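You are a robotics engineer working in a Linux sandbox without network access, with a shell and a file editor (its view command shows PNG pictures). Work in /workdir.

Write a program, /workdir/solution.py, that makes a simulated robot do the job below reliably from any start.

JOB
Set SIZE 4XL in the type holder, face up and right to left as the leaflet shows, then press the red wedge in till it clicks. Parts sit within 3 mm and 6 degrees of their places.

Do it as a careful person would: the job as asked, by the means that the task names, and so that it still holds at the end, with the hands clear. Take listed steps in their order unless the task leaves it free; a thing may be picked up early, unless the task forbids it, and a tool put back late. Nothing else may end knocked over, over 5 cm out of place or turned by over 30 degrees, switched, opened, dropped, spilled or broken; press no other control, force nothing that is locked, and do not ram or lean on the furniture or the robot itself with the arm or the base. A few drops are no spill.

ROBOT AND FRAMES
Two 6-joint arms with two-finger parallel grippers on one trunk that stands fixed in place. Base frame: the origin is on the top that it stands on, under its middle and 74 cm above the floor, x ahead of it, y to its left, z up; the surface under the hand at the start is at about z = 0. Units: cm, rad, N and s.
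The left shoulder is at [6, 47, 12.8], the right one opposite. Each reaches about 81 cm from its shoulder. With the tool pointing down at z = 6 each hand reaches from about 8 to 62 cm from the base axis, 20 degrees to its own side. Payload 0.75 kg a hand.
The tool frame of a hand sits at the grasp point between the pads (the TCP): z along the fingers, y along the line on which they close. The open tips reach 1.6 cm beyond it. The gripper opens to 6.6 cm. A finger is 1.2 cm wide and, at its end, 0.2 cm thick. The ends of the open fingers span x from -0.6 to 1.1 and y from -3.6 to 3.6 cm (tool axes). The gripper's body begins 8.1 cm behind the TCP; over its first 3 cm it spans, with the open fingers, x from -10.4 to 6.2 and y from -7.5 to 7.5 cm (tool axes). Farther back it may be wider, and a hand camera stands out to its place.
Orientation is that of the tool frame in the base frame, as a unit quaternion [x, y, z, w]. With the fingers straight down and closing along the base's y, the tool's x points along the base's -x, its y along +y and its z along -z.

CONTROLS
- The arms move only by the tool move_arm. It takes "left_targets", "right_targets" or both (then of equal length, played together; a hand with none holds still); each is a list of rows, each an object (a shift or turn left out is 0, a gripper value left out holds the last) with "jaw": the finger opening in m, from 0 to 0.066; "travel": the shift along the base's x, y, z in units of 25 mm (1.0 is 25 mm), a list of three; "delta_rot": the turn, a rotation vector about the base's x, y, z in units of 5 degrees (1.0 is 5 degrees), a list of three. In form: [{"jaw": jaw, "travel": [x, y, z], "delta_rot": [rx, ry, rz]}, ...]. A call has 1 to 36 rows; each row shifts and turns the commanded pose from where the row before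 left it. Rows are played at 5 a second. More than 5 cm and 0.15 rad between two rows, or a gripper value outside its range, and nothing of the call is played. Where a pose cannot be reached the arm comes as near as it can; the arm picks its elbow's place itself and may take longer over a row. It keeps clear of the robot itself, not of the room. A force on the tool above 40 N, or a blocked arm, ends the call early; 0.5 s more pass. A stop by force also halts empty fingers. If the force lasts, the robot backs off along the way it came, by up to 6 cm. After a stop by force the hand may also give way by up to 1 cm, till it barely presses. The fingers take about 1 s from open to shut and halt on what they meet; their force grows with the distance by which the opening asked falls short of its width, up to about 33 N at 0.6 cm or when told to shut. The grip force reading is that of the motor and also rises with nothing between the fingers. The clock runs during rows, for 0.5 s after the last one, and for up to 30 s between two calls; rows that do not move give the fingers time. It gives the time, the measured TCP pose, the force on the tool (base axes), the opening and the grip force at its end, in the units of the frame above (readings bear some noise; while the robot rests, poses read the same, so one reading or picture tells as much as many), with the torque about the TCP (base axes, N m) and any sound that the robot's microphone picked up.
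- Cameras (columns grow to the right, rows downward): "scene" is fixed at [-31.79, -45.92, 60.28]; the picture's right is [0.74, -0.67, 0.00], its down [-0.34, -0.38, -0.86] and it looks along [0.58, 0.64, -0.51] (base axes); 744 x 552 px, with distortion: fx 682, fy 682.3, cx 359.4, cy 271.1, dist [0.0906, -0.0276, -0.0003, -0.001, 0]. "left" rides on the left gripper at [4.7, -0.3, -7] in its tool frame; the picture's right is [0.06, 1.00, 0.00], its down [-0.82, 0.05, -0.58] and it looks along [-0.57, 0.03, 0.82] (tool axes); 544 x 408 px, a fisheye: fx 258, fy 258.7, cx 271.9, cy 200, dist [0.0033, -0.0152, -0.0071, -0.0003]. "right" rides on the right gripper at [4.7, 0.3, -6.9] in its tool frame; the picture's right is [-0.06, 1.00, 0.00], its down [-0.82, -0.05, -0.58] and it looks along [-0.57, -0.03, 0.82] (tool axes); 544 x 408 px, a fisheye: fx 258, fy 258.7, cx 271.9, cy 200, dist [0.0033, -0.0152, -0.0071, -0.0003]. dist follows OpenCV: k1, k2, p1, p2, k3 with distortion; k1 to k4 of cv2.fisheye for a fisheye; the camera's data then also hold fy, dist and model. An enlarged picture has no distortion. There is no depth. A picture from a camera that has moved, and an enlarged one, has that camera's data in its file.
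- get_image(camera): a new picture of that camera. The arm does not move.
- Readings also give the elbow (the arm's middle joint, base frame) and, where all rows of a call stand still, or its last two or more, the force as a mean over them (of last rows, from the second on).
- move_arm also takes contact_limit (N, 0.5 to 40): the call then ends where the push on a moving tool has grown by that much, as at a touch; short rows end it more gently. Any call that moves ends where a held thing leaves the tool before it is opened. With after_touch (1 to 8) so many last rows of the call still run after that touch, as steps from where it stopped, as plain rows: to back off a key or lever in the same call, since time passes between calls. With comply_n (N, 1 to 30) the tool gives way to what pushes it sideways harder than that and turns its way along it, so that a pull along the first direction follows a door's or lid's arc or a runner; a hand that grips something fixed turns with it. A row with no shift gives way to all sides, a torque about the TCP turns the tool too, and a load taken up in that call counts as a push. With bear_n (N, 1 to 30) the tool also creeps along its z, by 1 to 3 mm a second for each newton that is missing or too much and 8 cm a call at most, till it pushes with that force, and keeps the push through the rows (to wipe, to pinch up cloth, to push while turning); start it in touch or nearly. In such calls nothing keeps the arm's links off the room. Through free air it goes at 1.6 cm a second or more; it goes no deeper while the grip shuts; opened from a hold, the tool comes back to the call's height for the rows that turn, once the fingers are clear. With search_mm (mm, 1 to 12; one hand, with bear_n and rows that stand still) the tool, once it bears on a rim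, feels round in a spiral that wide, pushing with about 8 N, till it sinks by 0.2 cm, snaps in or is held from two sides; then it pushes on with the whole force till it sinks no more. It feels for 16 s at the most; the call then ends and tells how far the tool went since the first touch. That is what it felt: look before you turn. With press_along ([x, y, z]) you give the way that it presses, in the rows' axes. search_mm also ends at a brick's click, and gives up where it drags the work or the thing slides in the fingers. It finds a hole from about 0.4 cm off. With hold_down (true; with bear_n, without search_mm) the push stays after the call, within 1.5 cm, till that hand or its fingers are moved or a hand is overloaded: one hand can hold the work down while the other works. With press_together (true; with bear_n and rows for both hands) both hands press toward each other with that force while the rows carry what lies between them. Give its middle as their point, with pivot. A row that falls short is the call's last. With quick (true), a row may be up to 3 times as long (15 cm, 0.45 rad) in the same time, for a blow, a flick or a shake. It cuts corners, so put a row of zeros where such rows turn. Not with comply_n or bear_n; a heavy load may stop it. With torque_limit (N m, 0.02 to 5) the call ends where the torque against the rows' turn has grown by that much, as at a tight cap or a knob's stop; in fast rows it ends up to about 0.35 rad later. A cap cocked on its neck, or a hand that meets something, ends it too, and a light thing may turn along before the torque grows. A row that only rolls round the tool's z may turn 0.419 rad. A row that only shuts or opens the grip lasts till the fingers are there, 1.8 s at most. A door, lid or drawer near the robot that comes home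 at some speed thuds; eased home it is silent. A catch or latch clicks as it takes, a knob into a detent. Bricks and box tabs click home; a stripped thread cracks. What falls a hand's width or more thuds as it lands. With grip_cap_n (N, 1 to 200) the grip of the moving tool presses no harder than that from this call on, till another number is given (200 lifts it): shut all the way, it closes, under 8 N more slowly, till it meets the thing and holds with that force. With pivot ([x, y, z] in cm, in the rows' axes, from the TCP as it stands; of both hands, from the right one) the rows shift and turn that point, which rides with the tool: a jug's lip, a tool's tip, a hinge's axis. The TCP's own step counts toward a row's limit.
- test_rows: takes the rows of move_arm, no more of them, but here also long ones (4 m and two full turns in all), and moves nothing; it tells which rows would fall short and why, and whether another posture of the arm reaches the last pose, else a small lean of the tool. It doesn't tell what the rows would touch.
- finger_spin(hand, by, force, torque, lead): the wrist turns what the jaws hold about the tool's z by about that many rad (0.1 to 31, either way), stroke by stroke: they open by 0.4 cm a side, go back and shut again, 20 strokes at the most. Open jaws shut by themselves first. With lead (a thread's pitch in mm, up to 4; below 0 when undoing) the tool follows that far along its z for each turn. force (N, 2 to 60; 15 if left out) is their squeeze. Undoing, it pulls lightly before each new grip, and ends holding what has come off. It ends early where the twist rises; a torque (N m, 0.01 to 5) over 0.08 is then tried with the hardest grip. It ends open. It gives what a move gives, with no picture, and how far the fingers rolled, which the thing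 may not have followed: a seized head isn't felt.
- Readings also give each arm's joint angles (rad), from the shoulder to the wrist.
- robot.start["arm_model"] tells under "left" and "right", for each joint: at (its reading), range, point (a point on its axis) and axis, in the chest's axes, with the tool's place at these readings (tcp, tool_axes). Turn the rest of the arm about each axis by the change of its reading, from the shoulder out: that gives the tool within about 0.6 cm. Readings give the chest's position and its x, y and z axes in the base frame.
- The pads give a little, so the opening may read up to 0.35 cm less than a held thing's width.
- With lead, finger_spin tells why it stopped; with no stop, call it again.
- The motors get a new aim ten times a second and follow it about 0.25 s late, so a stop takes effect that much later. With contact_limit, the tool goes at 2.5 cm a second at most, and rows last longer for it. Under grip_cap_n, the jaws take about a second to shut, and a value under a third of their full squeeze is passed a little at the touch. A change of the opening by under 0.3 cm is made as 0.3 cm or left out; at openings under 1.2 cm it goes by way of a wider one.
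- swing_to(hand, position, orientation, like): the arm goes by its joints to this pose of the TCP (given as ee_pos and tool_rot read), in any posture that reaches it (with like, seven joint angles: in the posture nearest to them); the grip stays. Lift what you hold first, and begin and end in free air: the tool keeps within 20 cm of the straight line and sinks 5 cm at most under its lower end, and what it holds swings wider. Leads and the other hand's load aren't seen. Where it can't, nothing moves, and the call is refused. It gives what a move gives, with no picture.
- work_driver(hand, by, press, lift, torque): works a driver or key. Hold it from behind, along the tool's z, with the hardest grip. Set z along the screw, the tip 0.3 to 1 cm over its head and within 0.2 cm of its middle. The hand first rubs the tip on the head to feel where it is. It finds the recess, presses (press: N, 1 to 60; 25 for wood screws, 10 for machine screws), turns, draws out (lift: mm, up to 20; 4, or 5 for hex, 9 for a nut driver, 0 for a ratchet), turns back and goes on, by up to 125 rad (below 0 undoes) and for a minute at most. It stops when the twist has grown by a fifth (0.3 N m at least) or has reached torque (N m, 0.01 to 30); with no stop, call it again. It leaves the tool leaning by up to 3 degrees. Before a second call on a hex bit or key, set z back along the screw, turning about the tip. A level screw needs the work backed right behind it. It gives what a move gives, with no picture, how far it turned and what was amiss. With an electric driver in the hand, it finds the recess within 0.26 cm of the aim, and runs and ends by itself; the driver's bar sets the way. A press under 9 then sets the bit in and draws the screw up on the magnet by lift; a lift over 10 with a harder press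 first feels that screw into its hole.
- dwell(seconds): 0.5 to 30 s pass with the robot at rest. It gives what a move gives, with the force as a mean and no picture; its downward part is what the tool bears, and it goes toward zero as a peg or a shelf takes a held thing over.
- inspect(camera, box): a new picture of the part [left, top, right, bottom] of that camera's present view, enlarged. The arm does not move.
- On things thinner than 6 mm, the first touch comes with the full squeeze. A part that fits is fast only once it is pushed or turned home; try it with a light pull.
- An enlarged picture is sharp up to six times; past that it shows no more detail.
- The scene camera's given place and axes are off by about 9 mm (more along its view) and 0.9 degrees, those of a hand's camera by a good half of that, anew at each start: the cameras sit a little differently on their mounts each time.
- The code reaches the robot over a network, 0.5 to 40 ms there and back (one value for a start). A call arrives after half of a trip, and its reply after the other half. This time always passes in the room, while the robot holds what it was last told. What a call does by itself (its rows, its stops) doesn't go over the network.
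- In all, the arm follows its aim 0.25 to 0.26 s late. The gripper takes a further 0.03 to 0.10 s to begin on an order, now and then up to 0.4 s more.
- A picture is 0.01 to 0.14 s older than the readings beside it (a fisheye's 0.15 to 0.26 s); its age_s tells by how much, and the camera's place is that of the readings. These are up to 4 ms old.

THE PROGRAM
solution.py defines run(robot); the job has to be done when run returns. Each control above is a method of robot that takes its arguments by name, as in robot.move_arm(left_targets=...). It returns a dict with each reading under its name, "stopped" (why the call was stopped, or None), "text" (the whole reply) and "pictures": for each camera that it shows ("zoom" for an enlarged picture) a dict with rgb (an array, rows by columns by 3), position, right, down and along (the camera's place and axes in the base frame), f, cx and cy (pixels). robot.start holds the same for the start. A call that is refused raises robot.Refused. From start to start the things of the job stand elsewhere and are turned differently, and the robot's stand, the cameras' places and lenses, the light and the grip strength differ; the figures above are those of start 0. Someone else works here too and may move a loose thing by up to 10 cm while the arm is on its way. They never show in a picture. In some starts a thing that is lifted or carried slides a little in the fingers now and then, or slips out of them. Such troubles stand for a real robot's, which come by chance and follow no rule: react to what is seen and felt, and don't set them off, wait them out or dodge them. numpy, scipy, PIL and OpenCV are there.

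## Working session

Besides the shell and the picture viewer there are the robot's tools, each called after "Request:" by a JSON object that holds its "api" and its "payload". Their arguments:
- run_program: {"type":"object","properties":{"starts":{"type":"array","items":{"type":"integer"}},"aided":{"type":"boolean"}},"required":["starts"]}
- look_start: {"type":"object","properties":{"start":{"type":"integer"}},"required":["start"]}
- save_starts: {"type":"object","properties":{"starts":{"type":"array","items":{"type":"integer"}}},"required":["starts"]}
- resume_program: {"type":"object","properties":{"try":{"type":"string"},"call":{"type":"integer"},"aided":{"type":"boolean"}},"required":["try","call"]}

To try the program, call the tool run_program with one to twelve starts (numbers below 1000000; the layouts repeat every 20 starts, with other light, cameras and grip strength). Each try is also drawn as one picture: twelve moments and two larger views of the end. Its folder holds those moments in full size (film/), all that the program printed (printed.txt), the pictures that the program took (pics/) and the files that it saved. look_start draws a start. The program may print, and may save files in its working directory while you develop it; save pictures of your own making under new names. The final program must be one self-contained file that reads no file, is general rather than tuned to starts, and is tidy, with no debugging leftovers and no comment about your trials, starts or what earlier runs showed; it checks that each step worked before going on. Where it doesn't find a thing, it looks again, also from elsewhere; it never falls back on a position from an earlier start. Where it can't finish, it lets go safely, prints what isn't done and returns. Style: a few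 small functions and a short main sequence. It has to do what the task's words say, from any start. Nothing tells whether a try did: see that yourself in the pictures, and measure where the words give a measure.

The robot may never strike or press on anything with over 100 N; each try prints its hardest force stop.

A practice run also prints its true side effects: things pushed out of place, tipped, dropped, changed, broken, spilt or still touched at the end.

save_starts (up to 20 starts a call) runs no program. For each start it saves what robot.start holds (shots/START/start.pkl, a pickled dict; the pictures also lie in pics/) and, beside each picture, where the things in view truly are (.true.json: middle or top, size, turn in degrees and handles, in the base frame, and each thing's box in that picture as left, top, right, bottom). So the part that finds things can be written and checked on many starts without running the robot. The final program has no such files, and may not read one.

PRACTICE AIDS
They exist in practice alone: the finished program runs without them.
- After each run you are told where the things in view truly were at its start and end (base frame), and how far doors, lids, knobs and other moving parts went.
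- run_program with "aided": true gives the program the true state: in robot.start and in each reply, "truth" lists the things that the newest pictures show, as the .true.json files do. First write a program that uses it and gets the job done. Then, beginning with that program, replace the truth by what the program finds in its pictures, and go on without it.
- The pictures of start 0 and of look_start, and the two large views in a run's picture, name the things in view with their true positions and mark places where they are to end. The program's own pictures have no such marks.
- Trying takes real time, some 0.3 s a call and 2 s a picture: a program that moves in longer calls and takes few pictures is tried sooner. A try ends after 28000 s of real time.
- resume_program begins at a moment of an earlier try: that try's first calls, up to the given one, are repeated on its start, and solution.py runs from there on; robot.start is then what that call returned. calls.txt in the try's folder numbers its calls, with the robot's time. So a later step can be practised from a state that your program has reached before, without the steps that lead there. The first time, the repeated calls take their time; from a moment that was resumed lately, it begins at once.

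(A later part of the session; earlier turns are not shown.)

View /workdir/runs/045_start56/film.png

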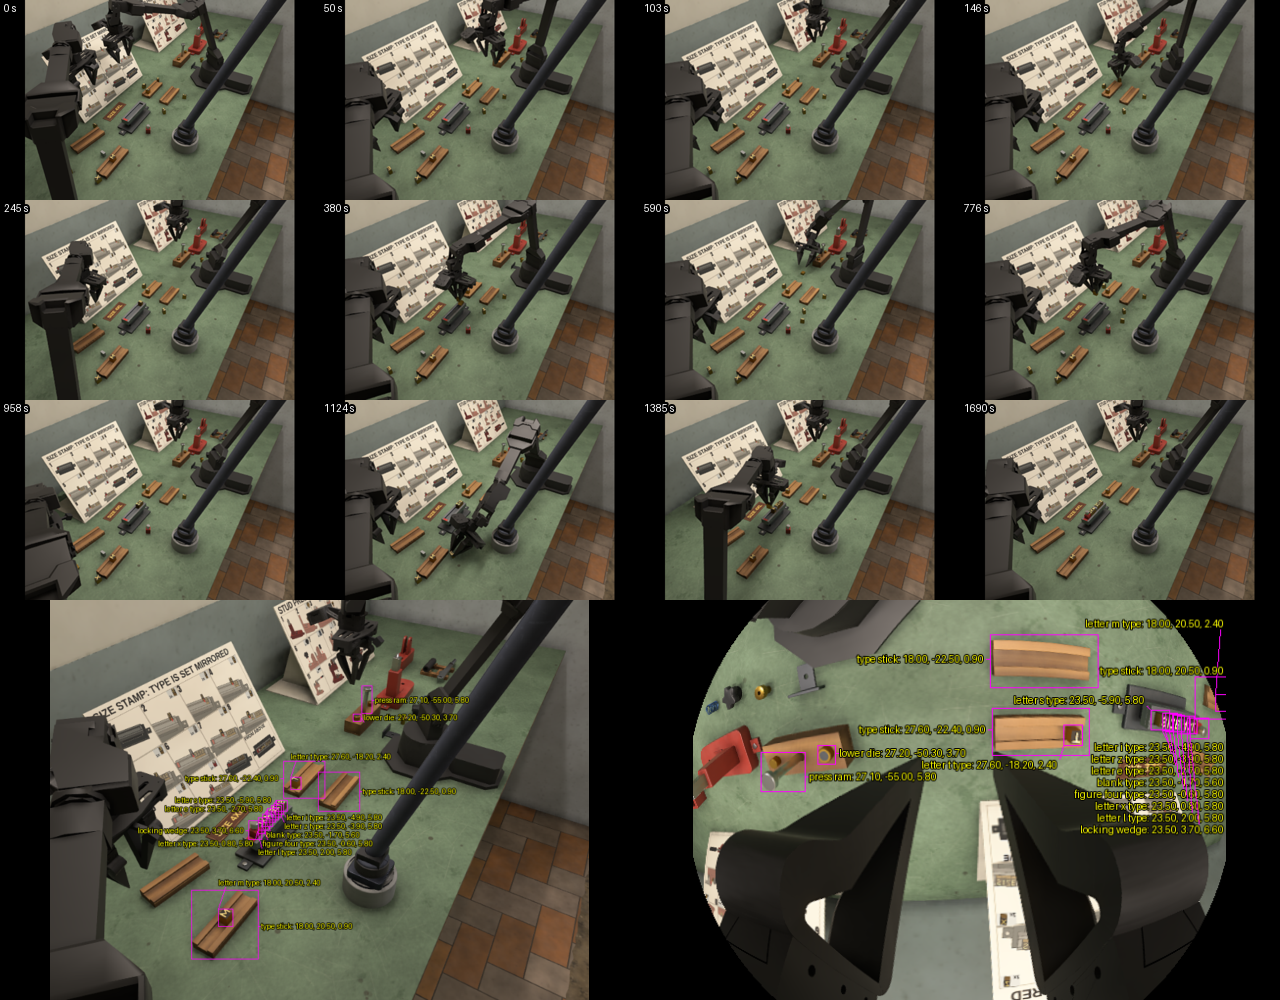

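```bash
cd /workdir; wc -l src/*.py; cat src/10_geo.py src/20_hand.py
```

```text
   76 src/10_geo.py
  205 src/20_hand.py
  154 src/30_view.py
  147 src/40_parts.py
  269 src/45_spot.py
  348 src/50_plan.py
  416 src/60_work.py
 1615 total
"""Sets SIZE 4XL in the type holder and locks it with the red wedge.

Lengths are in cm, angles in rad unless named otherwise; poses are 4 x 4 matrices.
A part's frame sits at the middle of its foot: x is the letter's up, y runs along
the row, z is up. The holder's frame sits on the table under its middle.
The arms read their pose well only relative to nearby poses, so every fine move
is planned from a picture that the same hand has just taken.
"""
import collections
import contextlib
import functools
import itertools
import re

import cv2
import numpy as np
from scipy.spatial.transform import Rotation


# ---------------------------------------------------------------- geometry

def pose(place=(0, 0, 0), turn=(0, 0, 0)):
    """Pose from a place and a rotation vector or matrix."""
    turn = np.array(turn, float)
    result = np.eye(4)
    result[:3, :3] = turn if turn.ndim == 2 else cv2.Rodrigues(turn)[0]
    result[:3, 3] = place
    return result


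def turned(x=0, y=0, z=0):
    """Pure rotation from a rotation vector in degrees."""
    return pose(turn=np.radians([x, y, z]))


def inverse(frame):
    return pose(-frame[:3, :3].T @ frame[:3, 3], frame[:3, :3].T)


def carry(frame, points):
    return np.asarray(points, float) @ frame[:3, :3].T + frame[:3, 3]


def offset(start, end):
    """Shift and rotation vector, in the base's axes, that lead from one pose to another."""
    turn = cv2.Rodrigues(end[:3, :3] @ start[:3, :3].T)[0]
    return np.r_[end[:3, 3] - start[:3, 3], turn.ravel()]


def raised(frame, height):
    return pose((0, 0, height)) @ frame


def tilt(frame):
    """The angle between a frame's z and the vertical, in degrees."""
    return np.degrees(np.arccos(np.clip(frame[2, 2], -1, 1)))


def levelled(frame):
    """A pose with its most upright axis made vertical, unless that leans too far for a thing that rests flat."""
    steepest = np.argmax(np.abs(frame[2, :3]))
    turn = np.cross(frame[:3, steepest], (0, 0, np.sign(frame[2, steepest])))
    return frame if np.linalg.norm(turn) > 0.17 else pose(frame[:3, 3], pose(turn=turn)[:3, :3] @ frame[:3, :3])


def unit(vectors):
    return vectors / np.linalg.norm(vectors, axis=-1, keepdims=True)


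class Trouble(Exception):
    """A step did not work."""


class Missing(Trouble):
    """A search of the whole table has found nothing."""


# ---------------------------------------------------------------- the arms

JOINTS = [0, 1, 3, 4, 5, 6]
FRICTION_PLAY = np.array([3, 13, 5, 1, 4, 2]) / 1000    # how far a joint trails its aim
BACK_OFF = np.array([12, 28, 24, 20, 22, 16]) / 1000    # enough to unstick each joint
STILL = {"travel": [0, 0, 0]}
DOWN = turned(y=180)


def camera_pose(picture):
    axes = Rotation.from_matrix(np.transpose([picture["right"], picture["down"], picture["along"]]))
    return pose(picture["position"], axes.as_matrix())


class Arm:
    """The geometry of one arm."""

    def __init__(self, model, chest, sign):
        self.sign = sign
        self.zero = np.array(model["at"])[JOINTS]
        self.limits = np.array(model["range"])[JOINTS]
        self.pivots = np.array(model["point"])[JOINTS] + chest
        self.axes = unit(np.array(model["axis"])[JOINTS])
        self.zero_tool = pose(model["tcp"] + chest, np.transpose(model["tool_axes"]))

    def forward(self, joints):
        """Tool pose and Jacobian."""
        frame, axes, pivots = np.eye(4), [], []
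        for axis, pivot, angle in zip(self.axes, self.pivots, joints - self.zero):
            axes.append(frame[:3, :3] @ axis)
            pivots.append(carry(frame, pivot))
            turn = cv2.Rodrigues(axis * angle)[0]
            frame = frame @ pose(pivot - turn @ pivot, turn)
        frame = frame @ self.zero_tool
        return frame, np.c_[np.cross(axes, frame[:3, 3] - np.array(pivots)), axes].T

    def solve(self, tool, joints):
        """The joint angles nearest to the given ones that give a tool pose, or come closest."""
        for _ in range(25):
            frame, jacobian = self.forward(joints)
            error = offset(frame, tool)
            if np.abs(error).max() < 1e-4:
                break
            step = np.linalg.solve(jacobian.T @ jacobian + 1e-6 * np.eye(6), jacobian.T @ error)
            joints = joints + step / max(1, np.abs(step).max() / 0.5)
        return joints

    def posture(self, tool, spare=1):
        """Elbow-up joint angles for a tool pose, or None if it is out of reach, with room to spare."""
        wrist = carry(tool, (0, 0, -20)) - self.pivots[1]
        if not 17 + 3 * spare < np.linalg.norm(wrist) < 60.3 - 1.6 * spare:
            return None
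        bearing = np.arctan2(wrist[1], wrist[0])
        roll = (np.arctan2(-tool[0, 1], tool[1, 1]) - bearing + np.pi) % (2 * np.pi) - np.pi
        joints = self.solve(tool, np.array([-self.sign * bearing, 0.2, 1.3, 0, 1.6, self.sign * roll]))
        joints[5] = (joints[5] + np.pi) % (2 * np.pi) - np.pi
        inside = np.minimum(joints - self.limits[:, 0], self.limits[:, 1] - joints).min() > 0.02 + 0.18 * spare
        reached = np.abs(offset(self.forward(joints)[0], tool)).max() < 0.01
        return joints if inside and reached and abs(joints[3]) < 1.5 - 0.2 * spare and joints[4] > 0 else None


class Hand:
    """A gripper with its camera and arm. tool is its reading, corrected by the tilt that the camera has seen."""

    def __init__(self, robot, side):
        self.robot, self.side = robot, side
        self.sign = 1 if side == "left" else -1
        self.arm = Arm(robot.start["arm_model"][side], np.array(robot.start["chest position"]), self.sign)
        self.play = np.zeros(6)
        self.skew = np.eye(3)      # from the orientation as read to the true one
        self.mount = np.eye(4)     # correction of the camera's place, in the tool frame
        self.held = None           # pose of the part that it holds, in the tool frame
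        self.clicked = False
        self.read(robot.start)
        self.fisheye = robot.start["pictures"][side]
        self.lens = inverse(self.reading) @ camera_pose(self.fisheye)

    def read(self, reply):
        self.reply = reply
        self.reading = pose(reply[self.side + "_ee_pos"],
                            Rotation.from_quat(reply[self.side + "_tool_rot"]).as_matrix())
        self.width = reply[self.side + "_width"]
        for sound in re.findall("snap|click|pop", "".join(re.findall("heard:.*", reply.get("text", "")))):
            self.clicked = sound != "pop"
        self.joints = self.arm.solve(self.reading, np.array(reply[self.side + "_joint angles"])[JOINTS])

    @property
    def tool(self):
        return pose(self.reading[:3, 3], self.skew @ self.reading[:3, :3])

    def as_read(self, tool):
        return pose(tool[:3, 3], self.skew.T @ tool[:3, :3])

    def level(self, frame):
        """Learn the tilt from a thing that has just been seen resting flat on some side. Returns its pose anew."""
        relative = inverse(self.tool) @ frame
        self.skew = pose(turn=offset(frame, levelled(frame))[3:])[:3, :3] @ self.skew
        return self.tool @ relative

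    def ask(self, control, **arguments):
        try:
            return control(**arguments)
        except self.robot.Refused as refusal:
            raise Trouble(refusal) from None

    def play_rows(self, rows, **options):
        self.read(self.ask(self.robot.move_arm, **{self.side + "_targets": rows}, **options))
        if self.reply["stopped"] or options:
            self.play = np.zeros(6)
        if self.reply["stopped"] and "search_mm" not in options:
            raise Trouble(self.reply["stopped"])

    def follow(self, path):
        """Play a list of joint angles, with each joint's aim led by its friction."""
        joints = self.joints
        aim, rows = self.arm.forward(joints + self.play)[0], []
        for goal in path:
            self.play = np.clip(self.play + 4 * (goal - joints), -FRICTION_PLAY, FRICTION_PLAY)
            joints, last, aim = goal, aim, self.arm.forward(goal + self.play)[0]
            step = offset(last, aim)
            parts = int(max(np.linalg.norm(step[:3]) / 4.5, np.linalg.norm(step[3:]) / 0.14)) + 1
            step /= parts
            rows += parts * [{"travel": list(step[:3] / 2.5), "delta_rot": list(np.degrees(step[3:]) / 5)}]
        rows.append(STILL)
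        for first in range(0, len(rows), 36):
            self.play_rows(rows[first:first + 36])

    def move(self, tool, pace=2.5):
        """Move the TCP along a straight line, by about pace per row."""
        tool = self.as_read(tool)
        near = np.linalg.norm(offset(self.reading, tool) / [10, 10, 10, .3, .3, .3]) < 1
        goal = self.arm.solve(tool, self.joints) if near else self.arm.posture(tool, spare=0)
        if goal is None:
            raise Trouble("a pose is out of reach")
        shift = tool[:3, 3] - self.reading[:3, 3]
        count = int(max(np.linalg.norm(shift) / pace, np.abs(goal - self.joints)[3:].sum() / 0.1)) + 1
        path = []
        for share in np.arange(1, count + 1) / count:
            joints = self.joints + share * (goal - self.joints)
            turn = self.arm.forward(joints)[0][:3, :3]
            path.append(self.arm.solve(pose(self.reading[:3, 3] + share * shift, turn), joints))
        self.follow(path)

    def shift(self, by, pace=2.5):
        self.move(pose(by) @ self.tool, pace)

    def settle(self, tool, within, tries=8):
        """Come to rest within the given distances (tool axes) of a pose in free air.

        Joints stick, so each try backs all of them off and comes in the same way,
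        from above, with the aim corrected by the last miss.
        """
        jacobian = self.arm.forward(self.joints)[1]
        up = np.sign(np.linalg.solve(jacobian, [0, 0, 1, 0, 0, 0]))
        against = -np.sign(jacobian[:2, 0] @ jacobian[:2, 3])
        back = BACK_OFF * [1, up[1], up[2], against, up[4], 1]
        for attempt in range(tries):
            miss = offset(self.reading, self.as_read(tool))
            miss[3:] *= np.abs(miss[3:]) > 0.008
            if attempt and (np.abs(miss[:3] @ tool[:3, :3]) < within).all() and np.abs(miss[3:]).max() < 0.02:
                return
            if attempt > 2 and np.linalg.norm(miss[:3]) > 0.6:
                raise Trouble("something is in the hand's way")
            miss *= 1 if attempt < 2 else 0.75
            aim = pose(self.reading[:3, 3] + miss[:3], pose(turn=miss[3:])[:3, :3] @ self.reading[:3, :3])
            goal = self.arm.solve(aim, self.joints)
            self.follow([(self.joints + goal + back) / 2] + [goal + back * share for share in (1, 1, .75, .5, .25, 0)])

    def jaw(self, width):
        self.play_rows([{"jaw": width / 100}, STILL])

    def bear_down(self, force):
        """Creep down till the tool bears on something with about that force."""
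        for _ in range(10):
            height = self.reading[2, 3]
            self.play_rows([STILL] * 13, bear_n=force, press_along=[0, 0, -1])
            if "out of reach" in self.reply["text"]:
                raise Trouble("the arm can't go any lower here")
            if height - self.reading[2, 3] < 0.25:
                return

    def press(self, force):
        """Take back the sideways push on what the tool bears on, press straight down and ease off again."""
        for _ in range(2):
            self.play_rows([{"travel": list(np.multiply(self.reply[self.side + "_force"], (1, 1, 0)) / 150)}, STILL])
        self.bear_down(force)
        self.play_rows([STILL] * 25, bear_n=2, press_along=[0, 0, -1])

    def feel_for_hole(self):
        self.play_rows([STILL] * 10, bear_n=5, press_along=[0, 0, -1], search_mm=4)

    def picture(self, point, radius):
        """An enlarged view of a ball round a point."""
        camera = self.tool @ self.mount @ self.lens
        x, y, z = carry(inverse(camera), point)
        aside, f = np.hypot(x, y) + 1e-9, self.fisheye["f"]
        half = np.clip(f * np.arctan2(radius, np.hypot(aside, z)), 40, 170)
        middle = f * np.arctan2(aside, z) * np.array([x, y]) / aside + [self.fisheye["cx"], self.fisheye["cy"]]
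        middle = np.clip(middle, half, np.array(self.fisheye["rgb"].shape[1::-1]) - half)
        frame = [int(edge) for edge in (*middle - half, *middle + half)]
        view = View(self.ask(self.robot.inspect, camera=self.side, box=frame)["pictures"]["zoom"], camera)
        for side in (1, -1):
            view.hide(carry(self.tool, finger_corners(side, self.width, 5)))
        return view
```

```bash
cd /workdir; cat src/30_view.py src/40_parts.py
```

```text
# ---------------------------------------------------------------- pictures

Match = collections.namedtuple("Match", "frame share merit")    # share: of the edges that agree with the picture


class View:
    """An enlarged picture with its camera, and a mask of what is hidden in it."""

    def __init__(self, picture, camera):
        self.rgb, self.f = picture["rgb"], picture["f"]
        self.centre = np.array([picture["cx"], picture["cy"]])
        self.camera, self.eye = camera, camera[:3, 3]
        self.logs = cv2.GaussianBlur(np.log(self.rgb.astype(np.float32) + 20), (0, 0), 0.8)
        self.shown = np.ones(self.rgb.shape[:2], np.float32)

    def pixels(self, points):
        local = (points - self.eye) @ self.camera[:3, :3]
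        return local[..., :2] / np.maximum(local[..., 2:], 0.5) * self.f + self.centre

    def hide(self, corners):
        """Mask what a convex body covers."""
        hull = cv2.convexHull(self.pixels(corners).astype(np.int32))
        cv2.fillConvexPoly(self.shown, hull, 0)
        cv2.polylines(self.shown, [hull], True, 0, 7)

    def shows(self, points):
        return sample(self.shown, self.pixels(points)[None])[0] > 0.99


def sample(image, pixels):
    return cv2.remap(image, pixels.astype(np.float32), None, cv2.INTER_LINEAR)


def along_lines(lines, gap):
    """Points on straight edges, each with its edge's direction, as an n x 2 x 3 array."""
    edges = []
    for start, end in np.array(lines, float):
        count = max(3, int(np.linalg.norm(end - start) / gap))
        edges += [(start + share * (end - start), unit(end - start)) for share in np.linspace(0, 1, count + 2)[1:-1]]
    return np.array(edges)


def cross_sections(view, frame, edges, span):
    """For each edge point: its pixel, its normal, the contrast along that normal and whether it shows."""
    points = carry(frame, edges[:, 0])
    pixels = view.pixels(points)
    tangents = unit(view.pixels(carry(frame, edges[:, 0] + 0.01 * edges[:, 1])) - pixels)
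    normals = tangents[:, ::-1] * [1, -1]
    line = pixels[:, None] + normals[:, None] * np.arange(-span - 1, span + 2)[:, None]
    colours = sum(sample(view.logs, line + tangents[:, None] * aside) for aside in (-3, -1.5, 0, 1.5, 3)) / 5
    contrast = np.linalg.norm(colours[:, 2:] - colours[:, :-2], axis=2)
    usable = sample(view.shown, line) > 0.99
    return pixels, normals, contrast * (usable[:, 2:] & usable[:, :-2]), usable[:, span + 1]


def nearest_edges(view, frame, edges, span):
    """The picture's edge next to each edge point: its pixel, its normal and a weight."""
    pixels, normals, contrast, shown = cross_sections(view, frame, edges, span + 1)
    before, here, after = contrast[:, :-2], contrast[:, 1:-1], contrast[:, 2:]
    peaks = here * (here >= before) * (here >= after) * (before * after > 0)
    steps = np.arange(-span, span + 1)
    best = np.argmax(np.minimum(peaks, 0.25) * np.exp(-(steps / span) ** 2), axis=1)
    low, peak, high = (values[np.arange(len(best)), best] for values in (before, peaks, after))
    distance = steps[best] + np.clip(0.5 * (low - high) / np.minimum(low - 2 * peak + high, -1e-6), -0.5, 0.5)
    return pixels + normals * distance[:, None], normals, np.clip((peak - 0.03) / 0.12, 0, 1) * shown, shown


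def fit(view, frame, edges, doubt, spans=(8, 6, 4, 3, 2)):
    """Refine a pose so that its edges lie on the picture's.

    doubt is how far the pose may be off, along and about its own axes.
    """
    frame = pose(frame[:3, 3], Rotation.from_matrix(frame[:3, :3]).as_matrix())
    change, stiffness = np.zeros(6), np.diag(4 / np.square(doubt))
    for span in spans:
        found, normals, weights, shown = nearest_edges(view, frame @ pose(change[:3], change[3:]), edges, span)

        def misses(trial):
            points = carry(frame @ pose(trial[:3], trial[3:]), edges[:, 0])
            return ((view.pixels(points) - found) * normals).sum(axis=1)

        for _ in range(3):
            miss = misses(change)
            slopes = np.array([(misses(change + 1e-4 * step) - miss) / 1e-4 for step in np.eye(6)])
            weighted = slopes * weights / (1 + (miss / (0.3 * span)) ** 2)
            change = change - np.linalg.solve(weighted @ slopes.T + stiffness, weighted @ miss + stiffness @ change)
    agree, count = weights @ (np.abs(misses(change)) < 1.2), max(shown.sum(), len(edges) / 4)
    return Match(frame @ pose(change[:3], change[3:]), agree / count, agree - count / 2)


def slide(view, frame, edges, reach):
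    """Shift a pose across the view, by up to reach (one, or one each way), to where its edges meet most contrast."""
    pixel = np.median((carry(frame, edges[:, 0]) - view.eye) @ view.camera[:3, 2]) / view.f
    step = int(np.clip(np.max(reach) / pixel / 12, 2, 4))
    right, down = np.clip(np.broadcast_to(reach, 2) / pixel / step, 0, 40).astype(int)
    span = int(step * np.hypot(right, down)) + 1
    _, normals, contrast, _ = cross_sections(view, frame, edges, span)
    contrast = cv2.dilate(np.minimum(contrast, 0.2), np.ones((1, 2 * step - 1)))
    shifts = step * np.mgrid[-right:right + 1, -down:down + 1].reshape(2, -1).T
    scores = contrast[np.arange(len(edges)), np.rint(shifts @ normals.T).astype(int) + span].mean(axis=1)
    return pose(view.camera[:3, :2] @ shifts[np.argmax(scores)] * pixel) @ frame, scores.max()


def best_of(*matches):
    return max(matches, key=lambda match: match.merit)


def register(view, guesses, outline, doubt, reach):
    """The best fit from several poses that are up to reach off. outline gives the edges seen from an eye."""
    def edges(frame):
        return outline(carry(inverse(frame), view.eye))

    slid = sorted((slide(view, guess, edges(guess), reach) for guess in guesses), key=lambda result: -result[1])
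    return best_of(*(fit(view, frame, edges(frame), doubt) for frame, _ in slid[:6]))


def in_depth(view, frame, point, reach, step):
    """Copies of a pose, moved by up to reach along the line of sight to one of its points."""
    sight, count = unit(carry(frame, point) - view.eye), int(reach / step)
    return [pose(sight * step * index) @ frame for index in range(-count, count + 1)]


# ---------------------------------------------------------------- the fingers

TIP = 1.6    # from the TCP to the fingertips


def finger_corners(side, width, length):
    """Corners of the last part of a finger in the tool frame: four at the tip, four farther back."""
    inner = width / 2 - 0.01
    tip = np.array([(0.5, inner, TIP), (-0.5, inner, TIP), (0.5, inner + 0.155, TIP), (-0.5, inner + 0.155, TIP)])
    flare = np.array([(0.194, 0.092, -1), (-0.335, 0.092, -1), (0.194, 0.459, -1), (-0.335, 0.459, -1)])
    return np.r_[tip, tip + length * flare] * [1, side, 1]


def calibrate(hand):
    """Find from the fingertips where the hand's camera really sits."""
    hand.jaw(4)
    fingers = [finger_corners(side, hand.width, 1.5) for side in (1, -1)]
    edges = along_lines([finger[pair] for finger in fingers for pair in ([0, 1], [0, 2], [1, 5], [2, 6])], 0.08)
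    for _ in range(6):
        view = hand.picture(carry(hand.tool, (0, 0, TIP)), 4)
        table = np.median(view.logs, axis=(0, 1))
        view.logs = np.clip(view.logs, table - 0.8, table - 0.2)    # leaves only dark on light
        view.shown[:] = 1
        guesses = [guess for aside in itertools.product(np.linspace(-1.6, 1.6, 5), repeat=2)
                   for guess in in_depth(view, pose(view.camera[:3, :2] @ aside) @ hand.tool, (0, 0, TIP), 2.5, 0.2)]
        match = register(view, guesses, lambda eye: edges, [1, 1, 1, .005, .005, .005], 0.45)
        if match.share > 0.8:
            hand.mount = inverse(match.frame) @ hand.tool
            return
        hand.shift((3, 0, 0))
    raise Trouble("the fingertips do not show")

# ---------------------------------------------------------------- the parts and the holder

ROW = ["S", "I", "Z", "E", "blank", "4", "X", "L", "wedge"]    # from the holder's right end
WIDTH = {"S": 1.22, "I": 0.8, "Z": 1.18, "E": 1.11, "blank": 0.94, "4": 1.31, "X": 1.37, "L": 1.1,
         "wedge": 1.8, "T": 1.43, "M": 1.6}
DEPTH, FACE, STROKE, BEVEL = 1.8, 2.3, 0.118, 0.022
SHOULDER = {name: 2.08 for name in WIDTH} | {"blank": 2.04, "wedge": 2.35}
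GLYPHS = {    # middle lines of the strokes, as (y, x)
    "S": [[(.37, .42), (.27, .54), (.02, .61), (-.22, .55), (-.32, .42), (-.28, .23), (-.15, .07), (.22, -.06),
           (.37, -.3), (.29, -.5), (0, -.57), (-.29, -.52), (-.39, -.37)]],
    "I": [[(0, -.575), (0, .575)]],
    "Z": [[(-.365, .58), (.365, .58), (-.365, -.58), (.365, -.58)]],
    "E": [[(.33, .58), (-.335, .58), (-.335, -.58), (.33, -.58)], [(-.335, .02), (.225, .02)]],
    "4": [[(.215, -.575), (.215, .575), (-.415, -.255), (.435, -.255)]],
    "X": [[(-.46, -.575), (.46, .575)], [(-.46, .575), (.46, -.575)]],
    "L": [[(-.315, .58), (-.315, -.58), (.345, -.58)]],
    "T": [[(-.485, .575), (.485, .575)], [(0, .575), (0, -.58)]],
    "M": [[(-.57, -.58), (-.57, .58), (0, -.24), (.57, .58), (.57, -.58)]],
}
EITHER_WAY = ("I", "Z", "X", "blank", "wedge")    # the same after half a turn
RESTS = [np.eye(4), turned(x=90), turned(x=-90), turned(y=90), turned(y=-90), turned(x=180)]
FLOOR, RIM, SLOT_END = 4.6, 5.4, 5.61
KNOB = 4.05    # height of the wedge


def seat(name):
    """A part's place in the holder's frame."""
    before = sum(WIDTH[part] + 0.02 for part in ROW[:ROW.index(name)]) + (0.23 if name == "wedge" else 0.02)
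    return pose((0, before + WIDTH[name] / 2 - SLOT_END, FLOOR))


def box(low, high):
    return np.array(list(itertools.product(*zip(low, high))), float)


def corners(name):
    """Corners of a box round a part."""
    height = {"blank": SHOULDER["blank"], "wedge": KNOB}.get(name, FACE)
    return box((-DEPTH / 2, -WIDTH[name] / 2, 0), (DEPTH / 2, WIDTH[name] / 2, height))


def half_height(name, frame):
    """Half the height of a part's body as it stands or lies."""
    return np.abs(frame[2, :3]) @ (DEPTH, WIDTH[name], SHOULDER[name]) / 2


def middle(name):
    return np.array([0, 0, SHOULDER[name] / 2])


def swivelled(name, frame, **turn):
    """A part's pose after a turn about its middle."""
    return frame @ pose(middle(name)) @ turned(**turn) @ pose(-middle(name))


def laid_flat(name, frame):
    """A part's pose, levelled about its middle."""
    return levelled(frame @ pose(middle(name))) @ pose(-middle(name))


def circle(radius, height):
    angles = np.linspace(0, 2 * np.pi, 25)
    return np.c_[radius * np.cos(angles), radius * np.sin(angles), np.full(25, height)]


@functools.cache
def glyph_picture(name):
    """A type's face at 200 pixels a cm, with x down the rows and y along the columns."""
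    picture = np.zeros((400, 400), np.uint8)
    for stroke in GLYPHS[name]:
        cv2.polylines(picture, [np.rint(np.array(stroke) * 200 + 200).astype(np.int32)], False, 1, int(STROKE * 400))
    return picture


@functools.cache
def glyph_edges(name):
    edges = []
    for contour in cv2.findContours(glyph_picture(name), cv2.RETR_LIST, cv2.CHAIN_APPROX_NONE)[0]:
        points = np.c_[(contour[:, 0, ::-1] - 200) / 200, np.full(len(contour), FACE)]
        edges.append(np.stack([points, unit(np.roll(points, -6, 0) - np.roll(points, 6, 0))], axis=1)[::16])
    return np.concatenate(edges)


def behind(eye, points, low, high):
    """Which points a box hides from an eye."""
    with np.errstate(divide="ignore"):
        near, far = np.sort([(low - eye) / (points - eye), (high - eye) / (points - eye)], axis=0)
    return (near.max(axis=1) < np.minimum(far.min(axis=1), 0.99)) & (far.min(axis=1) > 0)


def part_outline(name, eye):
    """The edges of a part that show from an eye in its frame."""
    sight = unit(eye - (0, 0, FACE))
    face_shows = name in GLYPHS and sight[2] > 0.2
    bevel = BEVEL * (name in GLYPHS and sight[2] < 0.5)    # a shining side looks narrower than it is
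    half, top = WIDTH[name] / 2 - bevel, SHOULDER[name]
    right = [(0.79, 0), (half, 0.6), (half, top)] if name == "wedge" else [(half, 0), (half, top)]
    section = np.array([(0, y, z) for y, z in right] + [(0, -y, z) for y, z in right[::-1]])
    following = np.roll(section, -1, axis=0)
    facing = (unit(np.cross(following - section, (1, 0, 0))) * unit(eye - section)).sum(axis=1)
    ends, lines = np.outer((1, -1), (DEPTH / 2 - bevel, 0, 0)), []
    for index, (start, end) in enumerate(zip(section, following)):
        candidates = [(start + ends, facing[index], facing[index - 1])]
        candidates += [([start + side, end + side], facing[index], unit(side) @ unit(eye - side)) for side in ends]
        for line, first, second in candidates:
            under_glyph = face_shows and line[0][2] == line[1][2] == top and min(first, second) < -0.12
            faint = line[0][2] == line[1][2] == 0.6 and min(first, second) > 0.05
            if max(first, second) > 0.05 and not under_glyph and not faint:
                lines.append(line)
    if name in GLYPHS and abs(sight[2]) <= 0.2:    # the raised letter, seen edge on
        across = np.array([0.6, 0, 0] if abs(sight[1]) > abs(sight[0]) else [0, half - 0.25, 0])
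        outermost = (0, 0, FACE) - np.sign(sight[2]) * np.sign(sight) * (across == 0) * (0.6, half - 0.3, 0)
        lines.append([outermost - across, outermost + across])
    edges = along_lines(lines, 0.1)
    apparent = np.linalg.norm(np.cross(edges[:, 1], unit(eye - edges[:, 0])), axis=1)
    edges = edges[np.diff(np.floor(np.cumsum(apparent)), prepend=0) > 0]    # evenly spaced in the picture
    if face_shows:
        edges = np.r_[edges, glyph_edges(name)]
    if name == "wedge":
        edges = edges[~behind(eye, edges[:, 0], (-.72, -.72, 2.85), (.72, .72, KNOB))]
        rings = circle(0.62, KNOB), circle(0.77, KNOB - 0.15)
        edges = np.r_[edges, along_lines([ring[k:k + 2] for ring in rings for k in range(24)], 1)[::2]]
    return edges


def holder_outline(eye, row=()):
    """The edges of the holder that show from an eye in its frame, past the parts in it."""
    def lengthwise(x, start, end, z):
        return [((side * x, start, z), (side * x, end, z)) for side in (1, -1)]

    def across(y, start, end, z):
        return [((side * start, y, z), (side * end, y, z)) for side in (1, -1)]

    edges = np.r_[
        along_lines(lengthwise(1.728, -6.5, 6.5, RIM) + lengthwise(1.022, -6.5, 5.6, RIM)
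                    + lengthwise(0.942, 5.75, 6.55, RIM + .02) + lengthwise(3.44, -7, 7, .82)
                    + lengthwise(1.19, 7.7, 9.7, .54) + lengthwise(1.19, -9.7, -7.7, .54), 0.25),
        along_lines(across(-6.6, 0, 1.6, RIM) + across(6.6, 0, 1.6, RIM) + across(-5.69, 0, .9, RIM)
                    + across(5.696, 0, .9, RIM + .02) + across(7.52, 1.5, 3.1, .82) + across(-7.52, 1.5, 3.1, .82)
                    + across(9.77, 0, 1.1, .54) + across(-9.77, 0, 1.1, .54), 0.1)]
    edges = edges[~behind(eye, edges[:, 0], (-1.65, -6.55, 3.6), (1.65, 6.55, RIM - .05))]
    for name, place in zip(ROW, row):
        body = carry(place, corners(name) * (1.08, 1.08, 0.93))
        edges = edges[~behind(eye, edges[:, 0], body.min(axis=0), body.max(axis=0))]
    return edges
```

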